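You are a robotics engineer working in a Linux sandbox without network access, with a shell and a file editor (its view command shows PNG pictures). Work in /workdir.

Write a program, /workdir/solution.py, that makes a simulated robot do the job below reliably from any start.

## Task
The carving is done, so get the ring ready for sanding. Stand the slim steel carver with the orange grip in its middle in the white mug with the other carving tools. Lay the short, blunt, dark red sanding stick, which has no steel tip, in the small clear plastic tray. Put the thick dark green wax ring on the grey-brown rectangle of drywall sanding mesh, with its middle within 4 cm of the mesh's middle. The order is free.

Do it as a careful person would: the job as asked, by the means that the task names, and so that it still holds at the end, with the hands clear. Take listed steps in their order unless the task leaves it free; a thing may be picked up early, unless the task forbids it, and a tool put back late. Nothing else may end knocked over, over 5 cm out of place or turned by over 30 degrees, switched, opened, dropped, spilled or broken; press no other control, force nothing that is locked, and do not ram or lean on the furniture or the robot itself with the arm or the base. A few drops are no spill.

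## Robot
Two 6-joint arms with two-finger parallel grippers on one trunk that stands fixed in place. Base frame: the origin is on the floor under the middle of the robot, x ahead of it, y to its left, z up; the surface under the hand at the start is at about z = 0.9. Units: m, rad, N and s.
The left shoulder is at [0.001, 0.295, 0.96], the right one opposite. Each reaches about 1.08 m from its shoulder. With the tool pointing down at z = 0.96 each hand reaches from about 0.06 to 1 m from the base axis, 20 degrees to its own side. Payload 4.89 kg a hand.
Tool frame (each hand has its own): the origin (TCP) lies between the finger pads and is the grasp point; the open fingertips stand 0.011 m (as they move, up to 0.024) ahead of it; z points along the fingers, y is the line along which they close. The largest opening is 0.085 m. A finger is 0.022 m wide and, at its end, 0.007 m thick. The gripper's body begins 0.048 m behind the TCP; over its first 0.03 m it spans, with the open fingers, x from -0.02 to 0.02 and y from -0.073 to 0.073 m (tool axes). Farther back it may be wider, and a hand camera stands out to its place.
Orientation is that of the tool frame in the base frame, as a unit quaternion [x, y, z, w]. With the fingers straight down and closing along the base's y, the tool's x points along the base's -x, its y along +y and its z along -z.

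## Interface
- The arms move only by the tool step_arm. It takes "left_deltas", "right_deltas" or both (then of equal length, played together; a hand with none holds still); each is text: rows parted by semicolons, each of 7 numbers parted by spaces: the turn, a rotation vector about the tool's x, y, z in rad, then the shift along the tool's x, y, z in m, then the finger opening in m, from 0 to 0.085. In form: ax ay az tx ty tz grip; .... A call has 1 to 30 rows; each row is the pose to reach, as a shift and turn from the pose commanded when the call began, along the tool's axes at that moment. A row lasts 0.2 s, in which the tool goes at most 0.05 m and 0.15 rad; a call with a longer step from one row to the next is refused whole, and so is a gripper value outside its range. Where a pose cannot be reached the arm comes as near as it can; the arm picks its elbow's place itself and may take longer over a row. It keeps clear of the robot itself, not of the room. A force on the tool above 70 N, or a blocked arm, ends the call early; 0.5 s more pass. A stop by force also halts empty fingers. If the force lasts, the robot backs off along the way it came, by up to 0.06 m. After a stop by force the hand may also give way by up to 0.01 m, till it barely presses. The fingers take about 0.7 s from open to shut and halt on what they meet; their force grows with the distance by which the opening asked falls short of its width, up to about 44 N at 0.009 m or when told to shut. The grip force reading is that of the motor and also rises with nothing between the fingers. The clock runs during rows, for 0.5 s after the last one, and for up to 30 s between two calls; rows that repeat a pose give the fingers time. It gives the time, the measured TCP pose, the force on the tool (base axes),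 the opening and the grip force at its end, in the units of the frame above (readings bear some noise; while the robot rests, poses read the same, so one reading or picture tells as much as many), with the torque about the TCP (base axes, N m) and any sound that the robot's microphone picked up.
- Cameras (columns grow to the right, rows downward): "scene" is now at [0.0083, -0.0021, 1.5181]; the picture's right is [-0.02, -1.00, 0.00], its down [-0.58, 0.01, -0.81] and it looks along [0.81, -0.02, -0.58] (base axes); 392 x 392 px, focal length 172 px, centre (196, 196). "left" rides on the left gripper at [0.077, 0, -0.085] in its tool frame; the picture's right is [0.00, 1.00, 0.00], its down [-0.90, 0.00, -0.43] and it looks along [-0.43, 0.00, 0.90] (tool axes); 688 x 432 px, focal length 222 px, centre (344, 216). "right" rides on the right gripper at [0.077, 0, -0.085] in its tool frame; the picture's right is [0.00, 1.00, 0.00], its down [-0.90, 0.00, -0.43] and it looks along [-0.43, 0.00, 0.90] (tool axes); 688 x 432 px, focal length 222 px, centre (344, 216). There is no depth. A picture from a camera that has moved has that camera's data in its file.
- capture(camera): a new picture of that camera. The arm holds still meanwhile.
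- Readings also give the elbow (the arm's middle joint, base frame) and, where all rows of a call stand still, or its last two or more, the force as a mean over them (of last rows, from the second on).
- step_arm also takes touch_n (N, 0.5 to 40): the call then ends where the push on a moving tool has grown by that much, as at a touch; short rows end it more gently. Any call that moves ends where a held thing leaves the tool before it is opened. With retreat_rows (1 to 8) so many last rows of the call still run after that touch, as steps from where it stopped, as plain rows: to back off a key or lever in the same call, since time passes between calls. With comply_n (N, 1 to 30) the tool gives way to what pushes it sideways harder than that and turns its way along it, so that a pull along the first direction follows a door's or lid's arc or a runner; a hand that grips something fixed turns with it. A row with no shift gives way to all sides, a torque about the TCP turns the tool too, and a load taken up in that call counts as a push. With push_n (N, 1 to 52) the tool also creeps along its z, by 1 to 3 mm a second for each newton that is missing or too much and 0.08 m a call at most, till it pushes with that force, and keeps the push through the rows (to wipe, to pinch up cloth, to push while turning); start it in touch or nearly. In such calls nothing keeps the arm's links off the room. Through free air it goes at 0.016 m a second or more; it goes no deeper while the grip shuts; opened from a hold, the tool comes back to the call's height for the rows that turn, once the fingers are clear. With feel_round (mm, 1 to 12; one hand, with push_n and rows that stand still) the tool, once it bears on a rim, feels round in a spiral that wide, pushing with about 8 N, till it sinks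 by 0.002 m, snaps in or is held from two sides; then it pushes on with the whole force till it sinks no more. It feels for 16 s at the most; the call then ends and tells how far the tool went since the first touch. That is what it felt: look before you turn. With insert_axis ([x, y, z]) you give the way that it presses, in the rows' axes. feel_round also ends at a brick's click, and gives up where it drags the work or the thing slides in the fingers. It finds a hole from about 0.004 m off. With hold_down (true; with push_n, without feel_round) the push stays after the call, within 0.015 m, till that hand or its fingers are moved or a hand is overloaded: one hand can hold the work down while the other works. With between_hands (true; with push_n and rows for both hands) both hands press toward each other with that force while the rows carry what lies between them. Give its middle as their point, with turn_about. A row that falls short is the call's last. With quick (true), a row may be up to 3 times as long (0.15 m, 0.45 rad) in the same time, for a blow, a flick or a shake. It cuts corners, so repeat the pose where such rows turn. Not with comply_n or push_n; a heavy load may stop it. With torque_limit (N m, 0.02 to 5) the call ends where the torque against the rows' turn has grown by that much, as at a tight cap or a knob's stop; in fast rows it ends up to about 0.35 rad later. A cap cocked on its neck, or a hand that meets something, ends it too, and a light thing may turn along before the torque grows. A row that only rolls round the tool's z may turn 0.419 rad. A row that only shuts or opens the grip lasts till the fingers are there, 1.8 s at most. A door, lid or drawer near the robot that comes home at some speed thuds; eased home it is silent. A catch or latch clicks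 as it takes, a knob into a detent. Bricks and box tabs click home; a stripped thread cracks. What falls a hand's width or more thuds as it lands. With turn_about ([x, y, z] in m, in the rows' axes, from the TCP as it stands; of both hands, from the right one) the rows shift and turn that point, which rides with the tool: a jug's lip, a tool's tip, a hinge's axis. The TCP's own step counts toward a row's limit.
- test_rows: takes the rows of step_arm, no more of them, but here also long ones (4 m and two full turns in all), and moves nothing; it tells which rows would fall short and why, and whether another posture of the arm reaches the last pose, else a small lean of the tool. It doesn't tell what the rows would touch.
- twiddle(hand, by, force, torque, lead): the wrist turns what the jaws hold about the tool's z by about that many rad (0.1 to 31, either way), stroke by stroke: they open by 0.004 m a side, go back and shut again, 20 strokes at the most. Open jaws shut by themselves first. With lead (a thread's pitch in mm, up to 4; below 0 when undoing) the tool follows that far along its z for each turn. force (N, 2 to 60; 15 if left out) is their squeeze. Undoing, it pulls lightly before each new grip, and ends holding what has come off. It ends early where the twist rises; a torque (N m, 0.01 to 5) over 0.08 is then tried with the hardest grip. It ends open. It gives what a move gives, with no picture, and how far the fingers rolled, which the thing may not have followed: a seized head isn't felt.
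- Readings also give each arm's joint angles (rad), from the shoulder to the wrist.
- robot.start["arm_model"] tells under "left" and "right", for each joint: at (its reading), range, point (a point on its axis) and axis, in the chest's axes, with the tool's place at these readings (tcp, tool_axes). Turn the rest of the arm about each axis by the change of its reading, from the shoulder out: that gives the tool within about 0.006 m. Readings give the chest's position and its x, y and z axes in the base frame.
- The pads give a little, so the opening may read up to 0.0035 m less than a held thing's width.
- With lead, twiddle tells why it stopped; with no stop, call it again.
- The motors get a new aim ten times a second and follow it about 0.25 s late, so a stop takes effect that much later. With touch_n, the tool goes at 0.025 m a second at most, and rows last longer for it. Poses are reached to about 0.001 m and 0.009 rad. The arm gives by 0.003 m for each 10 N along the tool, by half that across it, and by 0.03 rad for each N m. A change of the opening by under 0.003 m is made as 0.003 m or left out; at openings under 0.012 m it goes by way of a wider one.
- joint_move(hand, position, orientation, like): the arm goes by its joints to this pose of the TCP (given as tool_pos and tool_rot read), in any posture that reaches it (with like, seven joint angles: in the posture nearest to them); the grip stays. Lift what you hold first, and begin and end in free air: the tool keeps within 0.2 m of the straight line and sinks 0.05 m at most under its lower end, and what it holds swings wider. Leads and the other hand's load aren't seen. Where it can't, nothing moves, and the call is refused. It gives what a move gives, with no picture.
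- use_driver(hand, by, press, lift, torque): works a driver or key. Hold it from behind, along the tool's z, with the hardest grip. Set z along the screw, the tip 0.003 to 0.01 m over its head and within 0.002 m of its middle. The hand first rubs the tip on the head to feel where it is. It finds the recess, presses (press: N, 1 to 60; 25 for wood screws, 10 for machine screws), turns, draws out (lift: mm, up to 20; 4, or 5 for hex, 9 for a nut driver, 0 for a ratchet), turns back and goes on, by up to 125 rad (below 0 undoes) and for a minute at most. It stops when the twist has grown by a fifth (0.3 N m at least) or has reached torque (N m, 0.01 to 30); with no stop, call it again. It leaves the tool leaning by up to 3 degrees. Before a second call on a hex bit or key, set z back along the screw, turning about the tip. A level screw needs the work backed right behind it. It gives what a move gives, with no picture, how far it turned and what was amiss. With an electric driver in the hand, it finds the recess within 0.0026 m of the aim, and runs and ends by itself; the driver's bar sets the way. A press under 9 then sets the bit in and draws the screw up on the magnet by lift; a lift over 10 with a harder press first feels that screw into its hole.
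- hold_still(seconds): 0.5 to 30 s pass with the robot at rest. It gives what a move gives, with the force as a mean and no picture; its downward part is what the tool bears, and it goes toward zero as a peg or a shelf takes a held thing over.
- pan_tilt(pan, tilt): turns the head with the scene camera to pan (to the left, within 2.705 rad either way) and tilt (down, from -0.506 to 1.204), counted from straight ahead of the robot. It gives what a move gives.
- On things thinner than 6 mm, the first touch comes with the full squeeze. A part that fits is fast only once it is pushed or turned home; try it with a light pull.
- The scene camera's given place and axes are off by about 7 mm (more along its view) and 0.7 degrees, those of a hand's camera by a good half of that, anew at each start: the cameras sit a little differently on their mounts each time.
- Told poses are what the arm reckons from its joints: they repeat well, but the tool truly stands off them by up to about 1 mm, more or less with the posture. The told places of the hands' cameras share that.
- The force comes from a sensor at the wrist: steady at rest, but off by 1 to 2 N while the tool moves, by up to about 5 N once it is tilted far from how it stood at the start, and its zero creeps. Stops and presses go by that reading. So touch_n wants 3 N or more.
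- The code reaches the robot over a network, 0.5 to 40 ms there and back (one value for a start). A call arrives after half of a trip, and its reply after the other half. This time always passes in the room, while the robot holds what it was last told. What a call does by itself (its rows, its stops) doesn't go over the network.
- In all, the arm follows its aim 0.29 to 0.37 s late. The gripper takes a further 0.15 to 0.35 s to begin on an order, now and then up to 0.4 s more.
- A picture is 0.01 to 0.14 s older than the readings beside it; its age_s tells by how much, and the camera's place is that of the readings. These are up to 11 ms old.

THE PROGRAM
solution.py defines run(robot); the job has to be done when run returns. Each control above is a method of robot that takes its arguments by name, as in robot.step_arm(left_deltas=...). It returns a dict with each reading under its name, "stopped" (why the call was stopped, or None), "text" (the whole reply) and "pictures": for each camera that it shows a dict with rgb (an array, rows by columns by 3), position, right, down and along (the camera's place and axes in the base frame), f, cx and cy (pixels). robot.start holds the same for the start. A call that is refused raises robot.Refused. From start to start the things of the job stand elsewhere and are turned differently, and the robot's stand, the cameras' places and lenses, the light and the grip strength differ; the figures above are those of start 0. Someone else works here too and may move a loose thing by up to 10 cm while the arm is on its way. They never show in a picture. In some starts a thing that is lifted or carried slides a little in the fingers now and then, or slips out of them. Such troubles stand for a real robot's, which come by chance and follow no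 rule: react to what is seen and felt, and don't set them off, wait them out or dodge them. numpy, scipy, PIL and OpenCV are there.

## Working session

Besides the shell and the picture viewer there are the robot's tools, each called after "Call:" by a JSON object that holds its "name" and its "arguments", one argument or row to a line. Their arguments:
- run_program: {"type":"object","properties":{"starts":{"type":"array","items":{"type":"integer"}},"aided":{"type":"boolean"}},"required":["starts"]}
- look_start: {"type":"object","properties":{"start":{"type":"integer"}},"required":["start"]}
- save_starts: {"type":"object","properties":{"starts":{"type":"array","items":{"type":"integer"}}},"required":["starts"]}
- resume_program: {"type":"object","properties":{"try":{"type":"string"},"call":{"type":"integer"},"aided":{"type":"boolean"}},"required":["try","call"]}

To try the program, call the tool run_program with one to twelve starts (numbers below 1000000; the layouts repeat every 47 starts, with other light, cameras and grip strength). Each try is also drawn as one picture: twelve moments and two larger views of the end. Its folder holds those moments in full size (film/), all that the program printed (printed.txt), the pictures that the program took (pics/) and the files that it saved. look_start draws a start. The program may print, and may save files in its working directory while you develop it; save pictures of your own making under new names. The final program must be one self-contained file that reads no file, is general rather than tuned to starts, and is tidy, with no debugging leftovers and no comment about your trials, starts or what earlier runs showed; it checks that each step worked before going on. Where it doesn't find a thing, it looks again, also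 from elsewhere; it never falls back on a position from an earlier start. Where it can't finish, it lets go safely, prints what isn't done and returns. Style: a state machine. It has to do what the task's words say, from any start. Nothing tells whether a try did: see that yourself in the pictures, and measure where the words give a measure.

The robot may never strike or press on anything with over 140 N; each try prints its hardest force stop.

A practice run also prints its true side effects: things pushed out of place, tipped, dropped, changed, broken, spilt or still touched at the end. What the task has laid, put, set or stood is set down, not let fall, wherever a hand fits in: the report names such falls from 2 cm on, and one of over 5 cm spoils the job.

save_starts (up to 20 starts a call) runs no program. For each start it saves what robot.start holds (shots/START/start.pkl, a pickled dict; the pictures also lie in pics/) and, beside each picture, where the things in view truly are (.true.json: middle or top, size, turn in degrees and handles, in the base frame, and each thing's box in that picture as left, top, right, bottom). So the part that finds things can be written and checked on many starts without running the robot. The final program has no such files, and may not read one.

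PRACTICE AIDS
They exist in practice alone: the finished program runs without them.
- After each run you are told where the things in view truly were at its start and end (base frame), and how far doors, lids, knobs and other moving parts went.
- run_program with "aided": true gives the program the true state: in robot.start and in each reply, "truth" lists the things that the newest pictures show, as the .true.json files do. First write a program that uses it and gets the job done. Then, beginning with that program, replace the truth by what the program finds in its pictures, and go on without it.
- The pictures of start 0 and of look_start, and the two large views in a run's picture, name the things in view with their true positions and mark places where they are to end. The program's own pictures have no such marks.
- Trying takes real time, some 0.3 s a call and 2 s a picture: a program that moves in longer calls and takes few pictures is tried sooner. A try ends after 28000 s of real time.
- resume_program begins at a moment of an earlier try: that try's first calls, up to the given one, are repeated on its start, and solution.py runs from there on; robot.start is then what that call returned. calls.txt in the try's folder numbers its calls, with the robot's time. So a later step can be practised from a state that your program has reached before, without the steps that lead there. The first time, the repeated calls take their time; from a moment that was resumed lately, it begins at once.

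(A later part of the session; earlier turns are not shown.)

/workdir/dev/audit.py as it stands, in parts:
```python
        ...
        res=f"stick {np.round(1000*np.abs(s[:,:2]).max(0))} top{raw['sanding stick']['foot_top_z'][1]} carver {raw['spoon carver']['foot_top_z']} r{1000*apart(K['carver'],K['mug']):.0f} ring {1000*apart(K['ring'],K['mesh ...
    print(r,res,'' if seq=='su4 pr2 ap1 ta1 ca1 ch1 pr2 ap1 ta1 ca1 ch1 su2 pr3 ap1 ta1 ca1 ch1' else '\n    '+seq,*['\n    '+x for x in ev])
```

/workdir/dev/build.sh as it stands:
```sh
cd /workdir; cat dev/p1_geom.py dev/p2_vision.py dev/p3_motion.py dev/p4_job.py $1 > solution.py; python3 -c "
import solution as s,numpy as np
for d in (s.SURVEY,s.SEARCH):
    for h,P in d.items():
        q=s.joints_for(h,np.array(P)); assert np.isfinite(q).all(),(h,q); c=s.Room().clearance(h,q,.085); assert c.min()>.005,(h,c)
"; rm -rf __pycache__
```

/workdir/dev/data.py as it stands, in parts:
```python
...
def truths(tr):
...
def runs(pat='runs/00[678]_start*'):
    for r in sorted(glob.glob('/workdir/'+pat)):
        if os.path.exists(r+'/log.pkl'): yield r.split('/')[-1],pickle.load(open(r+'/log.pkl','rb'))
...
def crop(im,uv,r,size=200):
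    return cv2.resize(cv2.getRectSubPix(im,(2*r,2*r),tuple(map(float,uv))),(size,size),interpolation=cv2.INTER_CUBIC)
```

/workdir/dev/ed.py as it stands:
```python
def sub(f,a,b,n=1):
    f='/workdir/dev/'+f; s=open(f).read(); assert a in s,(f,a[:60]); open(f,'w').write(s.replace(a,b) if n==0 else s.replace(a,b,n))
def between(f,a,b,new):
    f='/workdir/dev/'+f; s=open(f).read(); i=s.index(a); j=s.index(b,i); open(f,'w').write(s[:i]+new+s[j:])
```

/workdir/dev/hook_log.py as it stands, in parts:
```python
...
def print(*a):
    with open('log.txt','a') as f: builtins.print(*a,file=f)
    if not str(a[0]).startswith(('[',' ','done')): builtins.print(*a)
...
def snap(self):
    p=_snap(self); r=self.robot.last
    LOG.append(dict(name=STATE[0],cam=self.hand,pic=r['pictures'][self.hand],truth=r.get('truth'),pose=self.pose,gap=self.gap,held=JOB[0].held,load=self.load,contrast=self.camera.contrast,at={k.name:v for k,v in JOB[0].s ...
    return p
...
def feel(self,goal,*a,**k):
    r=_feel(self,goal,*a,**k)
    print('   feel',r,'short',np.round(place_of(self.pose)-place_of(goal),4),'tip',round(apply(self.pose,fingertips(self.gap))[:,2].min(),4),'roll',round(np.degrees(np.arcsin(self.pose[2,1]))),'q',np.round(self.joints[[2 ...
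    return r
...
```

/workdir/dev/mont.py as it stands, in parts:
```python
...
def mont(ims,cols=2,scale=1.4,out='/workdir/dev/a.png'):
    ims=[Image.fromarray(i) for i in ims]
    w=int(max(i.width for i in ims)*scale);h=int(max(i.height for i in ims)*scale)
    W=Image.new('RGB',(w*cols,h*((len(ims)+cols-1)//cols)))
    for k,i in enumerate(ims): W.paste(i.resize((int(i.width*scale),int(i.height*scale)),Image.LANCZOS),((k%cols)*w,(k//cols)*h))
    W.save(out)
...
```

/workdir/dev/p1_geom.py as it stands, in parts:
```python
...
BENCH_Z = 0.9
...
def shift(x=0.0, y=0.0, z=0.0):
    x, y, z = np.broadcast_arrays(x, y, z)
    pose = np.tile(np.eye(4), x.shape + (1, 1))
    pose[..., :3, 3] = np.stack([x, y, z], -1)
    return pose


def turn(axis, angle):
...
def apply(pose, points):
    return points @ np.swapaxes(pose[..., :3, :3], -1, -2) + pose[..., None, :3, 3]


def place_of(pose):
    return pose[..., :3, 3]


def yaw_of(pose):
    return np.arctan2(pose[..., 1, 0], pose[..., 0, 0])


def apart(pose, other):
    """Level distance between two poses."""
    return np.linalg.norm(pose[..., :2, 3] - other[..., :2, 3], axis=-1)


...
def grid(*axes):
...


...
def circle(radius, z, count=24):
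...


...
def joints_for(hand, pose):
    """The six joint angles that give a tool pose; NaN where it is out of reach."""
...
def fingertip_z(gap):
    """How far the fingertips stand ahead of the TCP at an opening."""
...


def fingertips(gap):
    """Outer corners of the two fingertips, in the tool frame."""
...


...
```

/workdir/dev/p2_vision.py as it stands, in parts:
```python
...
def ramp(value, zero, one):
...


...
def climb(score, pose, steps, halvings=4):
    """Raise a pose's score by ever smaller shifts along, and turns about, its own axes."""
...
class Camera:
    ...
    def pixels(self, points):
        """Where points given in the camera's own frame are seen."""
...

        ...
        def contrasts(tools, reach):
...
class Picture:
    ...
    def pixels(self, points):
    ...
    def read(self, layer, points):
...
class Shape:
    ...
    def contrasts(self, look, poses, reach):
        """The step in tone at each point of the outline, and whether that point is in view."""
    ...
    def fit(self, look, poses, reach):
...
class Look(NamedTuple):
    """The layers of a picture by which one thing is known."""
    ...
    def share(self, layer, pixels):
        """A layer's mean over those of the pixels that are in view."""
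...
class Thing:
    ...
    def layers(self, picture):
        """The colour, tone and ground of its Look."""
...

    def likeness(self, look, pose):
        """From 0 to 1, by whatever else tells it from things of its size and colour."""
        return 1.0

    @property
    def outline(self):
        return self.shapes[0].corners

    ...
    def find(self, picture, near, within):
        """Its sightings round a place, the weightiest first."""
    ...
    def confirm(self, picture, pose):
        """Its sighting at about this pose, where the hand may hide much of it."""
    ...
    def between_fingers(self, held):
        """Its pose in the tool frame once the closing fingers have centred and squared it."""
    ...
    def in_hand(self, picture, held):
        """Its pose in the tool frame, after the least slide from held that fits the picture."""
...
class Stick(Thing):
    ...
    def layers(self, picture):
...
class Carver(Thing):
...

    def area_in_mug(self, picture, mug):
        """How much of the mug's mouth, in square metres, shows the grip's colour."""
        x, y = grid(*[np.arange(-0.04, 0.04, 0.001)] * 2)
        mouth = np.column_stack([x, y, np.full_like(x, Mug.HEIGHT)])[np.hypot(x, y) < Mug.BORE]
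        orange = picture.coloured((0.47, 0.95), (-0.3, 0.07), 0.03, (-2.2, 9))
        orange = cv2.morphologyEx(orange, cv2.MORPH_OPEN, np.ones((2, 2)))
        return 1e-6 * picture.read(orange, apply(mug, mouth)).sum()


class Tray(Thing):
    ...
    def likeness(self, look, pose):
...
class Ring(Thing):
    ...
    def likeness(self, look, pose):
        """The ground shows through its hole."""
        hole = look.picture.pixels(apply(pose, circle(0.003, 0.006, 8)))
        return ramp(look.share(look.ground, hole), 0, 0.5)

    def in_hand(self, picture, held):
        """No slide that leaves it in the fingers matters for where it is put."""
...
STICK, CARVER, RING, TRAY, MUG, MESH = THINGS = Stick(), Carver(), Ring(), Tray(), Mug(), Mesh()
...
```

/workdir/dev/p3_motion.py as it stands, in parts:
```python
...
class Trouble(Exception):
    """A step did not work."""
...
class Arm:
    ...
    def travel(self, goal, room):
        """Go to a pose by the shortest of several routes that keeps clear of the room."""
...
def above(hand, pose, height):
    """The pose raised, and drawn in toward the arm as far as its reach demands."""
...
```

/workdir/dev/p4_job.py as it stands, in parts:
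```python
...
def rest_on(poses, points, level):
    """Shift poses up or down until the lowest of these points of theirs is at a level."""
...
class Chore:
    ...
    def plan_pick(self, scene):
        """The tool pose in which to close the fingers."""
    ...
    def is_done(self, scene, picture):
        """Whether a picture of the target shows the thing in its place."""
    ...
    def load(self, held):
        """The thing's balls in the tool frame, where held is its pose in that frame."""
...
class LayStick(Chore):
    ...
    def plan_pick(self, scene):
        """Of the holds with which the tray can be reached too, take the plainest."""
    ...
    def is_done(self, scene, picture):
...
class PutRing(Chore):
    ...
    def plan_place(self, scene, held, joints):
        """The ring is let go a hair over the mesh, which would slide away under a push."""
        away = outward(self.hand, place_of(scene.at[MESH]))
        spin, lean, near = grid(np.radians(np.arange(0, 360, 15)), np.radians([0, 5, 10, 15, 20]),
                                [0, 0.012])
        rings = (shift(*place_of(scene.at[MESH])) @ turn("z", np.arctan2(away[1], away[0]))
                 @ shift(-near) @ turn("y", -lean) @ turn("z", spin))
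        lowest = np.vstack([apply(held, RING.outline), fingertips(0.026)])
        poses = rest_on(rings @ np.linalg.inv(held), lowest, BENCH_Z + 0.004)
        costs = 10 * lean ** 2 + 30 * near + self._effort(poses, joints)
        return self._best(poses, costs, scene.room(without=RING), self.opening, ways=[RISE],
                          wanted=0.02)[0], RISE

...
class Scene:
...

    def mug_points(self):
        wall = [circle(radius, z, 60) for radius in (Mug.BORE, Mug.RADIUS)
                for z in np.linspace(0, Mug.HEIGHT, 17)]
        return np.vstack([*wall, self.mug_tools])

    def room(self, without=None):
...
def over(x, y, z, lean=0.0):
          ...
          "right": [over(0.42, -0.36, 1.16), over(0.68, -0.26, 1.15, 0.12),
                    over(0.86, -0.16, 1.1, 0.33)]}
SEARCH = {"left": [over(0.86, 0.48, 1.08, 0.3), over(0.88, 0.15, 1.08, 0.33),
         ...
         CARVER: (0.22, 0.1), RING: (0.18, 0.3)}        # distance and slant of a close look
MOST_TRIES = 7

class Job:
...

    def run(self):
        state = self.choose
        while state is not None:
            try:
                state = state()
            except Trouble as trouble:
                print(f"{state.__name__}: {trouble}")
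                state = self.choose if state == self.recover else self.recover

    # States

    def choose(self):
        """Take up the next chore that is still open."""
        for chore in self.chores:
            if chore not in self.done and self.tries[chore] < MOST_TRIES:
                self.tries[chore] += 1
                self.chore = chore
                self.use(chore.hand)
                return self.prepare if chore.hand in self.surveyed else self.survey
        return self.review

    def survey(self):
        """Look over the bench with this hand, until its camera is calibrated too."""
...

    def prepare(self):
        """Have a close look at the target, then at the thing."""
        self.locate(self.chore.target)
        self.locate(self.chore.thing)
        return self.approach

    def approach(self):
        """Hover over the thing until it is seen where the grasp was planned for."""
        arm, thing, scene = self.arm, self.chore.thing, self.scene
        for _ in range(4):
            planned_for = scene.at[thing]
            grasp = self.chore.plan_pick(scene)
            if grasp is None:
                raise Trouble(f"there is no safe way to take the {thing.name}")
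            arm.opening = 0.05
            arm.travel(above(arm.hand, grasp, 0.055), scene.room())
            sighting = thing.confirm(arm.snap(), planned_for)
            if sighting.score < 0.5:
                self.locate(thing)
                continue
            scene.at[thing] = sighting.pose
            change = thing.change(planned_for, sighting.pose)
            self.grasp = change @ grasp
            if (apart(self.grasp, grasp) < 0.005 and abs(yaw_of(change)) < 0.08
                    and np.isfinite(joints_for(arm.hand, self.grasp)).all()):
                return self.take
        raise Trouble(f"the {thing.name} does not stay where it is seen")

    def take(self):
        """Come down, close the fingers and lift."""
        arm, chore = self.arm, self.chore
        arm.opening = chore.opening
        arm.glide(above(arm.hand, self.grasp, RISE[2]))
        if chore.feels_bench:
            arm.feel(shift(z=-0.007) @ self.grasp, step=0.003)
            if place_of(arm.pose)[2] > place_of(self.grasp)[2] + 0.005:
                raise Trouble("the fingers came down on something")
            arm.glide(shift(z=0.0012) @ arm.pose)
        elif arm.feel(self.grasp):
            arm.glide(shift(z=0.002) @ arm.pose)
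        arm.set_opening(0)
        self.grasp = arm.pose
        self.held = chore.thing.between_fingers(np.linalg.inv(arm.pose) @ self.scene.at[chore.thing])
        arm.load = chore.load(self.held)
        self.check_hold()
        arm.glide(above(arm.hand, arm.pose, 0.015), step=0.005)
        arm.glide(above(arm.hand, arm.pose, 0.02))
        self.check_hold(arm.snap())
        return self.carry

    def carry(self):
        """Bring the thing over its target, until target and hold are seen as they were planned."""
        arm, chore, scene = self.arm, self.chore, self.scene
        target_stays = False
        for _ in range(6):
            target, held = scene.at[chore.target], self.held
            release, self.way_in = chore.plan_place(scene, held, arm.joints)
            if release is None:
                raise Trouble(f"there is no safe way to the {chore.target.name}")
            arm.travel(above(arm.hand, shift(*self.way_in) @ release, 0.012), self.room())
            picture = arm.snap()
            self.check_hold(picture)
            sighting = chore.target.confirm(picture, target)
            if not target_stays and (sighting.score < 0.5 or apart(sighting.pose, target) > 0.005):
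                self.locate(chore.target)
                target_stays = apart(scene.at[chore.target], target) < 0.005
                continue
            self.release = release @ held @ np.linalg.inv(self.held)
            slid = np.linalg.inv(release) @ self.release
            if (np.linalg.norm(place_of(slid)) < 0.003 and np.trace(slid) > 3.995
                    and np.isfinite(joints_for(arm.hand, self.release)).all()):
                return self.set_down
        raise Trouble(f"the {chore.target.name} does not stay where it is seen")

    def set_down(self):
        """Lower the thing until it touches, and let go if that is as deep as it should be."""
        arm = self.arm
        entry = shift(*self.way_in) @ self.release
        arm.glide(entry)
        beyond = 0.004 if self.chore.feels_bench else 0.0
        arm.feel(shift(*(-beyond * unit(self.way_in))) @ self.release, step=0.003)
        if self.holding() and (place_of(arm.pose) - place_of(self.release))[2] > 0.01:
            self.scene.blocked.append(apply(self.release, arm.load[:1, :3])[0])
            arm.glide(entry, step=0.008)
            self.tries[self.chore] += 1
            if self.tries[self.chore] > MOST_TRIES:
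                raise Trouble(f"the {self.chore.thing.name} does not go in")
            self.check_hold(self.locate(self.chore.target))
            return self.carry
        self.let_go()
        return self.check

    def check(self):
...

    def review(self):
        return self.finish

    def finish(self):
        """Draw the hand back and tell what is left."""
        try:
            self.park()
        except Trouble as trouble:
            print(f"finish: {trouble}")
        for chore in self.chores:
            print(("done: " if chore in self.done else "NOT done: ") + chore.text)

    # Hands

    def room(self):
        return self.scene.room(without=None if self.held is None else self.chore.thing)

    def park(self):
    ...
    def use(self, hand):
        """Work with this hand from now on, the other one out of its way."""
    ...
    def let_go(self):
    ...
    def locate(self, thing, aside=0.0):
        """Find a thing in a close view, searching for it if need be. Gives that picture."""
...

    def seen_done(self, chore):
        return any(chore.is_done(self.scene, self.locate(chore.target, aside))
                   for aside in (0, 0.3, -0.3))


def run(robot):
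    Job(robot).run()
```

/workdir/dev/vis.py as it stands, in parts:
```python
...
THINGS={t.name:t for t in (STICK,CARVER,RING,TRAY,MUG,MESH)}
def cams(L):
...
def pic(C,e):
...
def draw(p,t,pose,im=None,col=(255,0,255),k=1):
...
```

View /workdir/dev/a.png

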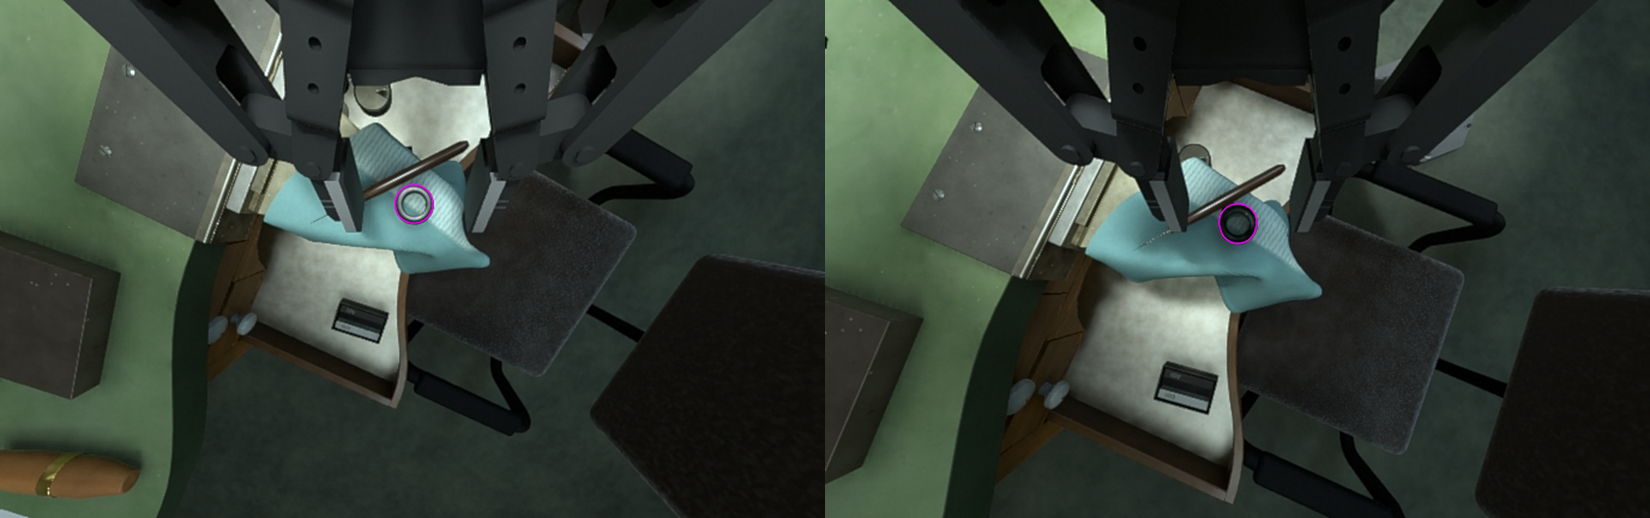

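```bash
cd /workdir/dev; export OMP_NUM_THREADS=1; cat > t11.py <<'E'
from vis import *
ims=[]
for r,L in runs('runs/'+sys.argv[1]):
    C=cams(L); o=[]
    for k,e in enumerate(L):
        th=e['name'].split(':')[1]
        if e['held'] is None or th=='ring': continue
        t=THINGS[th]; K=truths(e['truth'])
        if th not in K: continue
        p=pic(C,e)
        if e['name'].startswith('take'):
            # nominal hold
            K0=truths(L[k-1]['truth']); h0=t.between_fingers(np.linalg.inv(e['pose'])@K[th])
        h=t.in_hand(p,h0)
        look=Look(p,p.past_hand,*t.layers(p)); sh=min(t.shapes,key=lambda s:abs(s.width-p.gap))
        f=lambda h,re:float(sh.fit(look,p.tool@h,re))
        d=np.linalg.inv(h0)@h
        seen=float(sh.contrasts(look,p.tool@h0,4)[1].mean())
        o.append(f"{th[:2]}{k} {d[0,3]*1e3:.0f},{d[2,3]*1e3:.0f},{np.degrees(d[0,2]):.0f} s{seen:.2f} f4 {f(h0,4):.2f}>{f(h,4):.2f}")
        if np.linalg.norm(d[:3,3])>.003 and len(ims)<8:
            im=draw(p,t,p.tool@h,draw(p,t,p.tool@h0,col=(0,255,255))); ims.append(crop(im,p.pixels(apply(p.tool@h0,t.outline)).mean(0),110,330))
    print(r,' | '.join(o))
mont(ims,4,1)
E
python3 t11.py '00[789]*'
```

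```text
007_start12 sa8 1,-1,-3 s0.68 f4 0.49>0.50 | sa9 0,-1,1 s0.68 f4 0.46>0.47 | ca13 -2,-0,0 s0.66 f4 0.49>0.56 | ca14 -1,1,2 s0.66 f4 0.48>0.54
007_start14 sa8 -2,-0,0 s0.86 f4 0.51>0.54 | sa9 -2,-0,0 s0.86 f4 0.54>0.57 | ca13 -2,-0,-1 s0.67 f4 0.48>0.54 | ca14 -1,0,0 s0.67 f4 0.48>0.51
007_start23 sa8 0,0,-0 s0.50 f4 0.38>0.37 | sa9 1,-1,2 s0.50 f4 0.38>0.39 | ca13 -1,-0,-0 s0.68 f4 0.50>0.49 | ca14 -1,-0,-0 s0.68 f4 0.47>0.46
007_start24 sa8 -1,0,0 s0.88 f4 0.62>0.62 | sa9 -1,0,0 s0.88 f4 0.60>0.60 | ca13 -2,1,2 s0.68 f4 0.43>0.55 | ca14 -2,1,1 s0.68 f4 0.47>0.55
007_start28 sa8 -0,-0,-1 s0.84 f4 0.54>0.57 | sa9 -0,-1,-1 s0.84 f4 0.56>0.59 | ca13 -2,1,-1 s0.72 f4 0.49>0.58 | ca14 -1,1,1 s0.68 f4 0.50>0.55
007_start3 sa8 0,-0,1 s0.50 f4 0.34>0.32 | sa9 1,-0,0 s0.50 f4 0.33>0.33 | ca13 -2,-0,-1 s0.67 f4 0.49>0.58 | ca14 -2,-1,-3 s0.67 f4 0.49>0.57
007_start34 sa8 -0,-0,1 s0.50 f4 0.38>0.36 | sa9 -0,-1,1 s0.50 f4 0.36>0.35 | ca13 -2,0,1 s0.69 f4 0.44>0.54 | ca14 -2,1,1 s0.69 f4 0.48>0.57
007_start9 sa8 -1,0,2 s0.50 f4 0.38>0.38 | sa9 -1,0,2 s0.50 f4 0.38>0.38 | ca13 -2,0,-3 s0.68 f4 0.50>0.54 | ca14 -1,0,1 s0.68 f4 0.50>0.51
008_start1 sa8 -0,-0,1 s0.56 f4 0.42>0.42 | sa9 -0,-0,1 s0.56 f4 0.42>0.42 | ca13 -2,1,-5 s0.68 f4 0.49>0.56 | ca14 -1,0,0 s0.68 f4 0.50>0.52
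008_start14 sa8 -1,-1,-1 s0.85 f4 0.54>0.54 | sa9 -1,-0,0 s0.85 f4 0.56>0.57 | ca13 -2,-1,-1 s0.67 f4 0.48>0.54 | ca14 -2,0,0 s0.67 f4 0.44>0.53
008_start19 sa8 -0,-1,2 s0.50 f4 0.34>0.32 | sa9 -2,-1,2 s0.50 f4 0.27>0.30 | ca13 -2,0,0 s0.66 f4 0.44>0.52 | ca14 -1,-0,-0 s0.66 f4 0.47>0.54
008_start28 sa8 -1,-1,-2 s0.88 f4 0.62>0.62 | sa9 -0,-1,-1 s0.88 f4 0.61>0.61 | ca13 -1,1,1 s0.69 f4 0.48>0.53 | ca14 -1,1,0 s0.69 f4 0.51>0.55
008_start35 sa8 0,-0,2 s0.50 f4 0.37>0.38 | sa9 -1,-1,2 s0.50 f4 0.30>0.37 | ca13 -1,-0,-2 s0.68 f4 0.51>0.57 | ca14 -1,1,-1 s0.68 f4 0.50>0.55
008_start39 sa8 -0,-2,0 s0.75 f4 0.55>0.56 | sa9 -0,-2,-1 s0.75 f4 0.52>0.53 | ca13 -1,-1,-1 s0.68 f4 0.52>0.52 | ca14 -0,0,0 s0.68 f4 0.52>0.52
008_start43 sa8 -1,-0,1 s0.50 f4 0.37>0.37 | sa9 -1,-0,1 s0.50 f4 0.38>0.38 | ca13 -0,0,2 s0.67 f4 0.51>0.51 | ca14 -0,0,1 s0.67 f4 0.50>0.49
008_start5 sa8 0,-1,0 s0.60 f4 0.43>0.45 | sa9 -0,-2,2 s0.60 f4 0.36>0.43 | ca13 -1,-0,0 s0.71 f4 0.52>0.55 | ca14 -1,0,1 s0.71 f4 0.53>0.56
009_start10 sa7 -0,-0,2 s0.56 f4 0.42>0.42 | sa8 -2,-0,5 s0.56 f4 0.21>0.40 | ca13 -0,3,-5 s0.65 f4 0.50>0.54 | ca14 -0,0,1 s0.65 f4 0.49>0.49
009_start2 sa7 -0,0,0 s0.69 f4 0.48>0.48 | sa8 -0,0,-1 s0.69 f4 0.50>0.50 | ca13 -1,1,3 s0.68 f4 0.45>0.50 | ca14 -2,1,1 s0.68 f4 0.38>0.44
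009_start4 sa7 -1,-0,1 s0.62 f4 0.45>0.45 | sa8 -1,-0,1 s0.62 f4 0.45>0.45 | ca13 0,1,1 s0.66 f4 0.52>0.52 | ca14 0,1,1 s0.66 f4 0.42>0.43 | ca15 0,1,1 s0.66 f4 0.43>0.43
009_start6 sa7 -1,-0,-0 s0.56 f4 0.42>0.41 | sa8 -2,-5,1 s0.56 f4 0.01>0.42 | sa9 -2,-5,1 s0.56 f4 0.03>0.42 | ca14 -1,1,2 s0.67 f4 0.49>0.52 | ca15 -1,1,3 s0.69 f4 0.50>0.51
009_start7 sa7 -1,0,0 s0.50 f4 0.38>0.39 | sa8 -1,-1,0 s0.50 f4 0.31>0.31 | ca13 -2,0,2 s0.69 f4 0.46>0.52 | ca14 -2,1,3 s0.69 f4 0.47>0.49
009_start8 sa12 -1,0,0 s0.75 f4 0.55>0.55 | sa13 -1,0,0 s0.75 f4 0.53>0.54 | ca18 -0,2,-7 s0.69 f4 0.53>0.58 | ca19 -0,1,-7 s0.69 f4 0.47>0.51
```

View /workdir/dev/a.png

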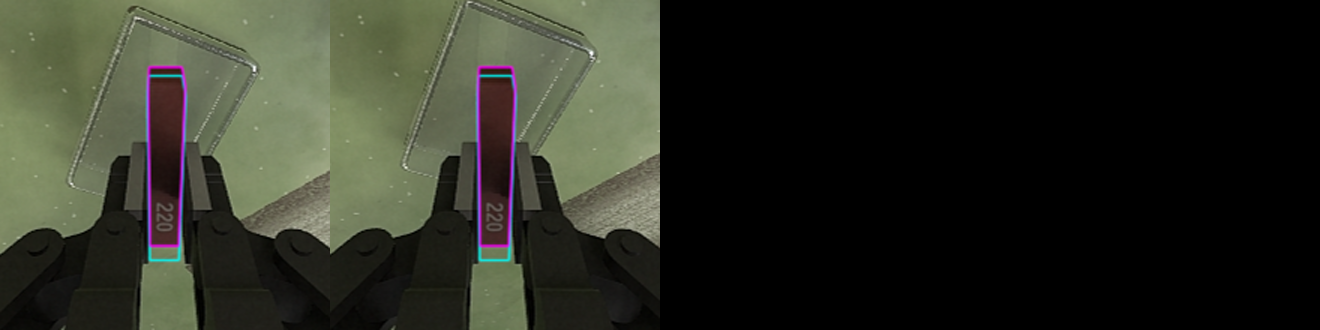

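```bash
cd /workdir/dev; export OMP_NUM_THREADS=1; cat > t12.py <<'E'
from vis import *
N={'sanding stick':'sanding stick','carver':'spoon carver','ring':'wax ring blank'}
for r,L in runs('runs/'+sys.argv[1]):
    o=[]
    for k,e in enumerate(L):
        th=e['name'].split(':')[1]
        if e['held'] is None: continue
        T=[t for t in e['truth'] or [] if t['name']==N[th] and np.linalg.norm(t['centre']-place_of(e['pose']))<.08]
        if not T: continue
        c=apply(np.linalg.inv(e['pose']),np.array([T[0]['centre']]))[0]*1000
        if e['name'].startswith('take'): c0=c
        else: o.append(f"{th[:2]}{k} {np.round(c-c0,1)}")
    print(r,' | '.join(o))
E
python3 t12.py '00[789]*'; python3 - <<'E'
import pickle
L=pickle.load(open('/workdir/runs/009_start6/log.pkl','rb'))
for k in(7,8,9):
    print([t for t in L[k]['truth'] if t['name']=='sanding stick'],L[k]['pose'].round(3))
E
```

```text
007_start12 sa9 [0.1 1.3 0.4] | ca14 [-0.1 -0.1 -0.6] | ri20 [-0.6  0.4 -0.1]
007_start14 sa9 [ 0.1 -0.2  0. ] | ca14 [ 0.  -0.7 -0.1]
007_start23 sa9 [-0.3  0.   0.6] | ca14 [-0.1 -0.3  1.9]
007_start24 sa9 [ 0.5 -0.4  0.2] | ca14 [ 2.1  0.  -0.2] | ri26 [-0.2  0.4 -0.5]
007_start28 sa9 [-0.3 -0.5 -0.4] | ca14 [ 0.5 -0.3 -0.1]
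007_start3 sa9 [-0.2 -0.3 -1. ] | ca14 [-0.3  0.5  2. ] | ri20 [ 0.2 -0.  -0.7] | ri26 [-0.2 -0.1 -0.6] | ri32 [-0.3  0.5 -0.6] | ri33 [-0.3  0.5 -0.8]
007_start34 sa9 [ 0.3 -0.7  0.2] | ca14 [ 0.4 -0.   0.3] | ri20 [0.2 0.  0.4]
007_start9 sa9 [ 0.1 -0.2  0. ] | ca14 [ 0.2 -0.4 -0.2] | ri20 [-0.   0.3  0.7]
008_start1 sa9 [-0.2 -0.5  0.2] | ca14 [-0.7 -0.2  0.1] | ri20 [0.4 0.8 0.6]
008_start14 sa9 [-0.3  0.1  1.5] | ca14 [ 0.8 -0.2  1.2] | ri20 [-0.3  0.4  0.6]
008_start19 sa9 [ 0.8 -0.1  1.7] | ca14 [-0.4 -0.8 -0.1] | ri20 [ 0.3 -0.2  1. ]
008_start28 sa9 [-0.1  0.7 -0.1] | ca14 [ 0.3 -0.1  0.1] | ri20 [1.  0.1 0.8]
008_start35 sa9 [-0.   0.2  1.4] | ca14 [0.5 0.1 0.3] | ri20 [-0.7  0.9  0.3]
008_start39 sa9 [-0.3 -0.4  0.6] | ca14 [-0.   0.2  0.6] | ri20 [-0.4 -0.2  0. ]
008_start43 sa9 [-0.8 -1.6  0.4] | ca14 [ 0.5  0.2 -1. ] | ri20 [ 0.5 -0.4  0.1]
008_start5 sa9 [-0.9 -0.1  1.5] | ca14 [ 0.6  0.7 -0.4] | ri20 [-0.3 -0.6 -0.9]
009_start10 sa8 [ 0.6 -1.1  3.6] | ca14 [0.5 0.1 0.8] | ri23 [-0.2 -0.6 -0.7]
009_start2 sa8 [ 0.1  0.5 -0.5] | ca14 [0.  0.4 0.8] | ri26 [-0.5  0.   0.2]
009_start4 sa8 [0.8 0.7 1. ] | ca14 [ 0.2 -0.5 -0.9] | ca15 [ 0.9 -0.4 -0.3] | ri24 [ 0.9 -0.1  0.3]
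009_start6 sa8 [ 0.4 -0.5  5.7] | sa9 [-0.  -0.8  5.4] | ca15 [-0.1  0.4  0.7] | ri24 [ 0.6  0.2 -0.2]
009_start7 sa8 [ 1.2  0.2 -0.5] | ca14 [-0.2 -0.4  0. ] | ri23 [0.6 0.2 0. ]
009_start8 sa13 [0.3 0.4 0.5] | ca19 [ 0.   0.6 -0.1] | ri28 [ 0.8 -0.2 -0.4]
[{'name': 'sanding stick', 'centre': [0.804, 0.004, 0.943], 'size': [0.012, 0.074, 0.016], 'yaw': 78.0, 'tilt': 0, 'foot_top_z': [0.935, 0.951]}] [[ 0.979 -0.205  0.     0.804]
 [-0.205 -0.979  0.004  0.004]
 [-0.    -0.004 -1.     0.96 ]
 [ 0.     0.     0.     1.   ]]
[{'name': 'sanding stick', 'centre': [0.87, -0.214, 0.943], 'size': [0.012, 0.074, 0.016], 'yaw': 10.0, 'tilt': 3, 'foot_top_z': [0.934, 0.951]}] [[ 0.173 -0.983 -0.054  0.871]
 [-0.985 -0.173 -0.012 -0.214]
 [ 0.002  0.056 -0.998  0.965]
 [ 0.     0.     0.     1.   ]]
[{'name': 'sanding stick', 'centre': [0.871, -0.209, 0.945], 'size': [0.012, 0.074, 0.016], 'yaw': 10.0, 'tilt': 7, 'foot_top_z': [0.932, 0.957]}] [[ 0.162 -0.985 -0.067  0.872]
 [-0.982 -0.167  0.091 -0.211]
 [-0.101  0.051 -0.994  0.967]
 [ 0.     0.     0.     1.   ]]
```

```bash
cd /workdir/dev; export OMP_NUM_THREADS=1; python3 - <<'E'
from ed import *
between('p2_vision.py','    def in_hand(self, picture, held):\n        """Its pose in the tool frame, after','class Stick(Thing)','''    def in_hand(self, picture, held):
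        """Its pose in the tool frame after the likeliest slide from held: short and downward."""
        look = Look(picture, picture.past_hand, *self.layers(picture))
        shape = min(self.shapes, key=lambda shape: abs(shape.width - picture.gap))
        pads = shift(z=fingertip_z(picture.gap) - 0.005)
        pivot = shift(*place_of(np.linalg.inv(held) @ pads))
        down = -(picture.tool @ held)[2, :3]

        def score(slides, reach):
            poses = picture.tool @ held @ pivot @ slides @ np.linalg.inv(pivot)
            size = np.hypot(np.linalg.norm(place_of(slides), axis=1), 0.03 * slides[:, 0, 2])
            return shape.fit(look, poses, reach) - 12 * size + 7 * place_of(slides) @ down

        x, z, pitch = grid(np.arange(-0.024, 0.025, 0.002), np.arange(-0.012, 0.003, 0.002),
                           0 if shape.round else np.arange(-0.7, 0.71, 0.07))
        slides = shift(x, 0, z) @ turn("y", pitch)
        slide = climb(partial(score, reach=1.5), slides[score(slides, 4).argmax()],
                      [0.001, 0.0005, 0.001, 0, 0 if shape.round else 0.03, 0], halvings=2)
        return held @ pivot @ slide @ np.linalg.inv(pivot)


''')
between('p2_vision.py','    def in_hand(self, picture, held):\n        """No slide','    def triangulate','')
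E
cat > t11.py <<'E'
from vis import *
N={'sanding stick':'sanding stick','carver':'spoon carver','ring':'wax ring blank'}
ims=[]
for r,L in runs('runs/'+sys.argv[1]):
    C=cams(L); o=[]
    for k,e in enumerate(L):
        th=e['name'].split(':')[1]
        if e['held'] is None: continue
        t=THINGS[th]; K=truths(e['truth'])
        T=[x for x in e['truth'] or [] if x['name']==N[th] and np.linalg.norm(x['centre']-place_of(e['pose']))<.08]
        if th not in K or not T: continue
        p=pic(C,e)
        if e['name'].startswith('take'): h0=t.between_fingers(np.linalg.inv(e['pose'])@K[th])
        s=f"{th[:2]}"
        for up in (0,.006):
            h=t.in_hand(p,np.linalg.inv(e['pose'])@shift(z=up)@e['pose']@h0)
            d=(apply(np.linalg.inv(e['pose']@h),np.array([T[0]['centre']]))[0]-t.outline.mean(0))*1000
            s+=f" {d[0]:.0f},{d[2]:.0f},{np.degrees((np.linalg.inv(h0)@h)[0,2]):.0f}".replace('-0','0')
            if np.linalg.norm(d)>4 and len(ims)<10:
                ims.append(crop(draw(p,t,p.tool@h),p.pixels(apply(p.tool@h0,t.outline)).mean(0),80,280))
        o.append(s)
    print(r,' | '.join(o))
if ims: mont(ims,5,1)
E
python3 t11.py '00[89]*'
```

```text
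008_start1 sa 0,0,1 0,1,0 | sa 0,0,1 0,0,1 | ca 2,1,1 2,-2,-5 | ca 2,-1,0 2,-1,0 | ri 1,1,0 1,1,0 | ri 0,1,0 0,0,0
008_start14 sa 1,2,0 1,0,-3 | sa 0,-1,0 10,18,-38 | ca 2,1,0 2,0,-3 | ca 1,0,0 1,-1,-3 | ri -1,18,0 0,-5,0 | ri 0,2,0 0,-3,0
008_start19 sa 0,1,1 0,1,2 | sa 0,0,1 2,-1,2 | ca 2,1,3 2,-2,-3 | ca 2,0,0 2,0,-1 | ri 7,12,0 0,-5,0 | ri 1,2,0 0,-3,0
008_start28 sa 1,2,0 1,-1,-6 | sa 1,1,-1 1,-1,-6 | ca 1,-1,1 1,-3,-3 | ca 1,-1,0 1,-2,-1 | ri -3,2,0 -3,1,0 | ri 0,4,0 -1,-3,0
008_start35 sa -1,0,2 1,-1,2 | sa 1,0,2 2,0,2 | ca 2,1,-1 1,-2,-4 | ca 1,0,-1 1,-1,-2 | ri 0,0,0 0,-1,0 | ri -1,3,0 1,-3,0
008_start39 sa 1,2,0 1,2,0 | sa 1,1,0 1,0,1 | ca 1,1,0 1,-2,-6 | ca 0,-1,0 0,-1,-2 | ri 6,8,0 0,-5,0 | ri 0,0,0 0,-2,0
008_start43 sa -1,1,0 -1,2,0 | sa 1,1,0 3,-1,1 | ca 0,0,1 0,-2,-5 | ca 1,1,0 0,2,4 | ri 0,1,0 0,1,0 | ri -2,4,0 -2,4,0
008_start5 sa 0,1,0 0,1,0 | sa 0,2,0 0,1,1 | ca 1,1,1 1,-2,-3 | ca 0,0,1 0,0,3 | ri 0,4,0 2,0,0 | ri -5,13,0 2,-1,0
009_start10 sa -1,1,1 -1,7,-8 | sa -2,4,-3 -2,4,-3 | ca 0,1,3 1,-2,-4 | ca -1,-1,0 -1,-1,0 | ri -2,5,0 -1,0,0 | ri -2,5,0 -2,5,0
009_start2 sa 0,0,0 0,1,-2 | sa 0,1,-1 0,1,-2 | ca 1,-1,4 1,-4,1 | ca 1,-1,1 1,-1,4 | ri -1,3,0 0,0,0 | ri -3,8,0 1,-1,0
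009_start4 sa 0,0,0 1,0,2 | sa -1,0,0 0,-1,3 | ca 0,0,0 0,-3,-3 | ca 0,0,1 0,1,4 | ca -1,0,1 -1,1,4 | ri 4,19,0 4,19,0 | ri 0,1,0 1,1,0
009_start6 sa 1,1,-1 2,-1,1 | sa 1,-1,1 0,1,0 | sa 1,0,1 0,3,-3 | ca 1,0,2 2,-3,-5 | ca 1,-2,2 1,-3,0 | ri -3,4,0 -2,0,0 | ri -4,5,0 -2,0,0
009_start7 sa 0,0,0 -4,6,-5 | sa -1,2,0 -1,1,0 | ca 2,0,2 2,-2,-2 | ca 2,-1,2 2,-1,2 | ri 0,0,0 -1,3,0 | ri -3,5,0 -3,5,0
009_start8 sa 1,0,-1 1,0,-3 | sa 1,-1,0 1,-1,1 | ca 0,-1,0 1,-2,-7 | ca 0,0,-1 0,-2,-6 | ri 3,9,0 3,9,0 | ri 0,0,0 0,-1,0
```

```bash
cd /workdir/dev; export OMP_NUM_THREADS=1; python3 - <<'E'
from ed import *
sub('p2_vision.py','0.03 * slides[:, 0, 2])','0.045 * slides[:, 0, 2])')
sub('p2_vision.py','    def triangulate','''    def in_hand(self, picture, held):
        """No slide that leaves it in the fingers matters for where it is put."""
        return held

    def triangulate''')
E
cat > t13.py <<'E'
"""false positives in all pictures without load"""
from vis import *
F=[]
for r,L in runs('runs/'+sys.argv[1]):
    C=cams(L); K={}
    for e in L[::-1]: K.update(truths(e['truth']))
    for k,e in enumerate(L):
        K.update(truths(e['truth']))
        if e['held'] is not None or e['name'].startswith('app'): continue
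        p=pic(C,e)
        for n in sys.argv[2:]:
            t=[v for kk,v in THINGS.items() if n in kk][0]
            for s in t.find(p,[*place_of(p.tool)[:2],.9],.42):
                if s.weight>.45 and apart(s.pose,K[t.name])>.04: F.append((s.weight,n,r,k,place_of(s.pose),crop(draw(p,t,s.pose),p.pixels(place_of(s.pose)),50,200)))
F.sort(key=lambda f:-f[0])
for f in F[:16]: print(round(float(f[0]),2),*f[1:5])
mont([f[5] for f in F[:16]],8,1)
E
python3 t13.py '009*' carv stick ring tray mug mesh
```

```text
0.74 carv 009_start10 1 [0.89 0.1  0.9 ]
0.71 carv 009_start8 8 [ 0.9  -0.02  0.9 ]
0.71 carv 009_start8 8 [ 0.9  -0.02  0.9 ]
0.7 ring 009_start6 1 [ 1.08 -0.34  0.9 ]
0.7 ring 009_start2 9 [ 1.05 -0.34  0.9 ]
0.66 carv 009_start10 1 [0.89 0.09 0.9 ]
0.64 ring 009_start6 10 [ 1.05 -0.34  0.9 ]
0.62 ring 009_start10 3 [ 0.99 -0.33  0.9 ]
0.6 mug 009_start4 18 [1.26 0.43 0.9 ]
0.59 ring 009_start2 1 [ 1.09 -0.38  0.9 ]
0.57 tray 009_start6 0 [ 0.63 -0.67  0.9 ]
0.53 carv 009_start10 3 [0.84 0.01 0.9 ]
0.51 tray 009_start4 20 [1.27 0.4  0.9 ]
0.5 ring 009_start4 18 [0.94 0.36 0.9 ]
0.5 tray 009_start10 0 [ 0.51 -0.57  0.9 ]
0.5 mug 009_start7 17 [1.23 0.45 0.9 ]
```

View /workdir/dev/a.png

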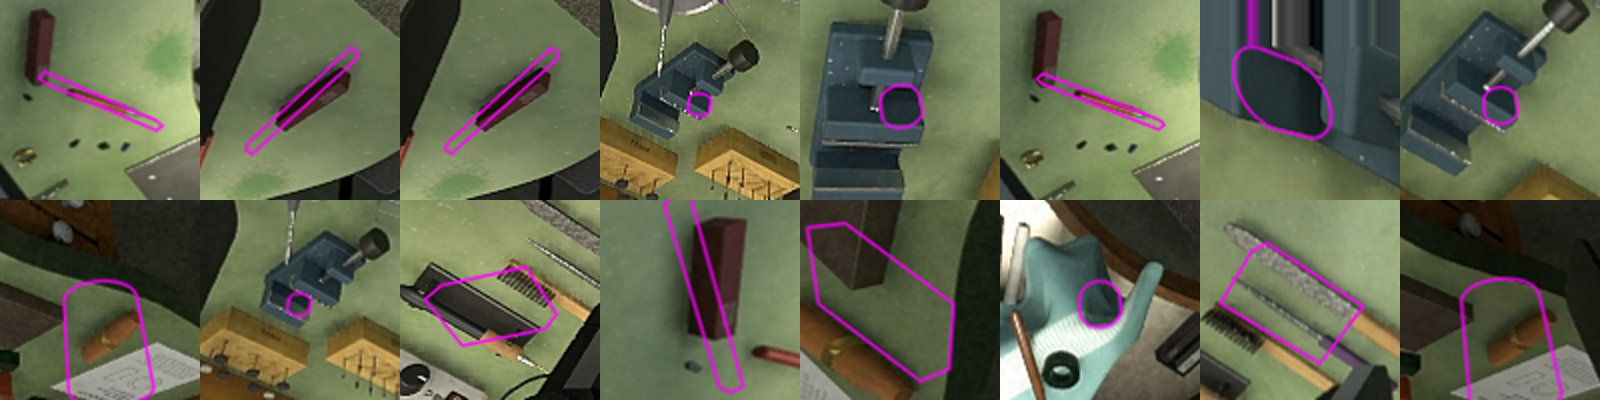

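```bash
cd /workdir/dev; export OMP_NUM_THREADS=1; cat > t14.py <<'E'
"""features of true and false sightings"""
from vis import *
F={'carver':[], 'ring':[]}
for r,L in runs('runs/'+sys.argv[1]):
    C=cams(L); K={}
    for e in L[::-1]: K.update(truths(e['truth']))
    for k,e in enumerate(L):
        K.update(truths(e['truth']))
        if e['held'] is not None or e['name'].startswith('app'): continue
        p=pic(C,e)
        for t in (CARVER,RING):
            for s in t.find(p,[*place_of(p.tool)[:2],.9],.42):
                if s.weight<.35: continue
                ok=apart(s.pose,K[t.name])<.02
                rd=lambda P:[float(np.median(p.read(l,apply(s.pose,P)))) for l in (p.red,p.blue,p.light)]
                if t is CARVER: f=rd(np.linspace([-.022,0,.0035],[.022,0,.0035],9))
                else: f=rd(t.shapes[0].face)+rd(circle(.003,.006,8))+rd(circle(.019,.004,16))
                F[t.name].append((ok,s.weight,*f))
for n,v in F.items():
    v=np.array(v,float); print(n,'true',int(v[:,0].sum())); print(np.percentile(v[v[:,0]==1,1:],[0,5,50,95,100],axis=0)); w=v[v[:,0]==0,1:]; print(w[np.argsort(-w[:,0])][:12])
E
python3 t14.py '00[89]*'
```

```text
carver true 135
[[ 0.36  0.   -0.08 -0.62]
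 [ 0.7   0.5  -0.07 -0.55]
 [ 1.    0.58 -0.02 -0.21]
 [ 1.    0.61  0.03 -0.04]
 [ 1.    0.66  0.04  0.  ]]
[[ 0.74  0.65  0.1  -0.48]
 [ 0.71  0.66 -0.01 -2.01]
 [ 0.71  0.66 -0.01 -2.01]
 [ 0.66  0.62  0.13 -0.42]
 [ 0.53  0.6   0.04 -1.67]
 [ 0.48  0.59  0.09 -1.8 ]
 [ 0.48  0.62  0.11 -1.66]
 [ 0.47  0.69  0.15 -0.53]
 [ 0.47  0.66  0.17 -0.54]
 [ 0.46  0.69  0.15 -0.54]
 [ 0.46  0.65 -0.01 -0.64]
 [ 0.46  0.66  0.17 -0.53]]
ring true 59
[[ 0.37 -0.59 -0.13 -2.41 -0.24  0.19 -1.13 -0.13  0.15 -0.54]
 [ 0.51 -0.58 -0.11 -2.12 -0.19  0.22 -1.04 -0.11  0.16 -0.39]
 [ 1.   -0.41  0.07 -1.7  -0.07  0.28 -0.44 -0.03  0.3  -0.08]
 [ 1.   -0.12  0.18 -0.42  0.08  0.31  0.66  0.09  0.32  0.68]
 [ 1.   -0.09  0.27 -0.21  0.09  0.36  0.7   0.1   0.33  0.69]]
[[ 0.7  -0.12  0.35 -0.58 -0.22  0.37 -1.04 -0.12  0.37 -0.58]
 [ 0.7  -0.21  0.38 -1.   -0.21  0.4  -1.   -0.08  0.35 -0.58]
 [ 0.64 -0.19  0.36 -0.98 -0.2   0.36 -0.98 -0.05  0.27 -0.44]
 [ 0.63  0.07  0.27 -0.1   0.07  0.31 -0.27  0.07  0.3  -0.21]
 [ 0.62 -0.11  0.37 -0.44 -0.24  0.4  -0.95 -0.05  0.33 -0.41]
 [ 0.61 -0.21  0.28 -0.76 -0.2   0.31 -0.94  0.07  0.19 -0.34]
 [ 0.61  0.05  0.17 -0.6   0.05  0.16 -0.65  0.01  0.01 -0.37]
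 [ 0.59 -0.07  0.22 -0.77 -0.14  0.27 -0.98 -0.04  0.24 -0.65]
 [ 0.58 -0.15  0.31 -0.57 -0.09  0.36 -0.41 -0.    0.09 -0.12]
 [ 0.53 -0.19  0.3  -1.05 -0.01  0.27 -0.93 -0.16  0.32 -0.96]
 [ 0.53 -0.17  0.3  -0.96 -0.16  0.33 -0.95  0.03  0.32 -0.77]
 [ 0.52  0.05  0.26 -0.94  0.07  0.32 -0.89  0.02  0.21 -0.72]]
```

```bash
cd /workdir/dev; export OMP_NUM_THREADS=1; python3 - <<'E'
from ed import *
sub('p2_vision.py','''    def area_in_mug(''','''    def likeness(self, look, pose):
        """The grip is orange and light, where other handles are red or dark."""
        picture, grip = look.picture, apply(pose, self.shapes[0].face[1::3])
        return (ramp(np.median(picture.read(picture.blue, grip)), 0.12, 0.06)
                * ramp(np.median(picture.read(picture.light, grip)), -1.6, -1.1))

    def area_in_mug(''')
sub('p2_vision.py','''        """The ground shows through its hole."""
        hole = look.picture.pixels(apply(pose, circle(0.003, 0.006, 8)))
        return ramp(look.share(look.ground, hole), 0, 0.5)
''','''        """The ground shows through its hole, lighter than its wall."""
        hole, wall = (look.picture.pixels(apply(pose, points))
                      for points in (circle(0.003, 0.006, 8), self.shapes[0].face))
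        lighter = look.share(look.picture.light, hole) - look.share(look.picture.light, wall)
        return ramp(look.share(look.ground, hole), 0, 0.5) * ramp(lighter, 0.1, 0.45)
''')
sub('p4_job.py','''                    over(0.86, -0.16, 1.1, 0.33)]}''','''                    over(0.8, -0.33, 1.11, 0.2), over(0.86, -0.14, 1.1, 0.33)]}''')
sub('p4_job.py','lowest, BENCH_Z + 0.004)','lowest, BENCH_Z + 0.006)')
between('p4_job.py','    def run(self):','    # States','''    def run(self):
        state = self.choose
        while state is not None:
            try:
                state = state()
            except Exception as trouble:
                print(f"{state.__name__}: {trouble}")
                state = {self.recover: self.choose, self.finish: None}.get(state, self.recover)
        for chore in self.chores:
            print(("done: " if chore in self.done else "NOT done: ") + chore.text)

''')
between('p4_job.py','    def prepare(self):','    def take(self):','''    def prepare(self):
        """Have a close look at the target, then at the thing, from another side at each try."""
        aside = ASIDES[(self.tries[self.chore] - 1) % len(ASIDES)]
        self.locate(self.chore.target, aside)
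        self.locate(self.chore.thing, aside)
        return self.approach

    def approach(self):
        """Hover over the thing until it is seen where the grasp was planned for."""
        arm, thing, scene = self.arm, self.chore.thing, self.scene
        stays = False
        for _ in range(5):
            planned_for = scene.at[thing]
            grasp = self.chore.plan_pick(scene)
            if grasp is None:
                raise Trouble(f"there is no safe way to take the {thing.name}")
            arm.opening = 0.05
            arm.travel(above(arm.hand, grasp, 0.055), scene.room())
            sighting = thing.confirm(arm.snap(), planned_for)
            if sighting.score > 0.5:
                scene.at[thing] = sighting.pose
            elif not stays:
                stays = self.still_there(thing)
                continue
            change = thing.change(planned_for, scene.at[thing])
            self.grasp = change @ grasp
            if (apart(self.grasp, grasp) < 0.005 and abs(yaw_of(change)) < 0.08
                    and np.isfinite(joints_for(arm.hand, self.grasp)).all()):
                return self.take
        raise Trouble(f"the {thing.name} does not stay where it is seen")

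''')
sub('p4_job.py','''        if chore.feels_bench:
            arm.feel(shift(z=-0.007)''','''        if self.scene.over_mesh(apply(self.grasp, fingertips(chore.opening))):
            arm.feel(rest_on(self.grasp, fingertips(chore.widths[0]), BENCH_Z + 0.002))
        elif chore.feels_bench:
            arm.feel(shift(z=-0.007)''')
sub('p4_job.py','''    def mug_points(self):''','''    def over_mesh(self, points):
        """Whether any of the points is over the mesh, which slides away under a push."""
        return MESH in self.at and bool((np.abs(apply(np.linalg.inv(self.at[MESH]), points)[:, :2])
                                         < MESH.outline.max(0)[:2]).all(1).any())

    def mug_points(self):''')
sub('p4_job.py','''        target_stays = False
''','''        stays = False
''')
sub('p4_job.py','''            if not target_stays and (sighting.score < 0.5 or apart(sighting.pose, target) > 0.005):
                self.locate(chore.target)
                target_stays = apart(scene.at[chore.target], target) < 0.005
''','''            if not stays and (sighting.score < 0.5 or apart(sighting.pose, target) > 0.005):
                stays = self.still_there(chore.target)
''')
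sub('p4_job.py','''        self.let_go()
        return self.check
''','''        s = self.chore.target.confirm(arm.snap(), self.scene.at[self.chore.target])
        print("   prerelease", round(float(s.score), 2), round(float(s.seen), 2), apart(s.pose, self.scene.at[self.chore.target]).round(4))
        self.let_go()
        return self.check
''')
between('p4_job.py','    def review(self):','    # Hands','''    def review(self):
        """See that the chores done before the last one still hold."""
        self.reviews += 1
        earlier = [chore for chore in self.chores if chore in self.done and chore is not self.chore]
        for self.chore in earlier:
            self.use(self.chore.hand)
            if not self.seen_done(self.chore):
                print(f"review: the {self.chore.thing.name} is no longer in its place")
                self.done.remove(self.chore)
                return self.choose
        return self.finish

    def finish(self):
        """Draw the hand back."""
        self.park()

''')
sub('p4_job.py','''        return self.review

''','''        return self.review if self.reviews < MOST_REVIEWS else self.finish

''')
sub('p4_job.py','MOST_TRIES = 7','''ASIDES = (0.0, 0.3, -0.3)                               # side slants of repeated looks
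MOST_TRIES, MOST_REVIEWS = 7, 3''')
between('p4_job.py','    def seen_done(self, chore):','def run(robot)','''    def still_there(self, thing):
        """Find a thing anew; tells whether it is where it was thought to be."""
        before = self.scene.at[thing]
        self.locate(thing)
        return apart(self.scene.at[thing], before) < 0.005

    def seen_done(self, chore):
        return any(chore.is_done(self.scene, self.locate(chore.target, aside)) for aside in ASIDES)


''')
sub('audit.py',"'su4 pr2 ap1 ta1 ca1 ch1 pr2 ap1 ta1 ca1 ch1 su2 pr3 ap1 ta1 ca1 ch1'","'su5 pr2 ap1 ta1 ca1 se1 ch1 pr2 ap1 ta1 ca1 se1 ch1 su2 pr3 ap1 ta1 ca1 se1 ch1 re2'")
E
sh build.sh dev/hook_log.py
```

```text
(no output)
```

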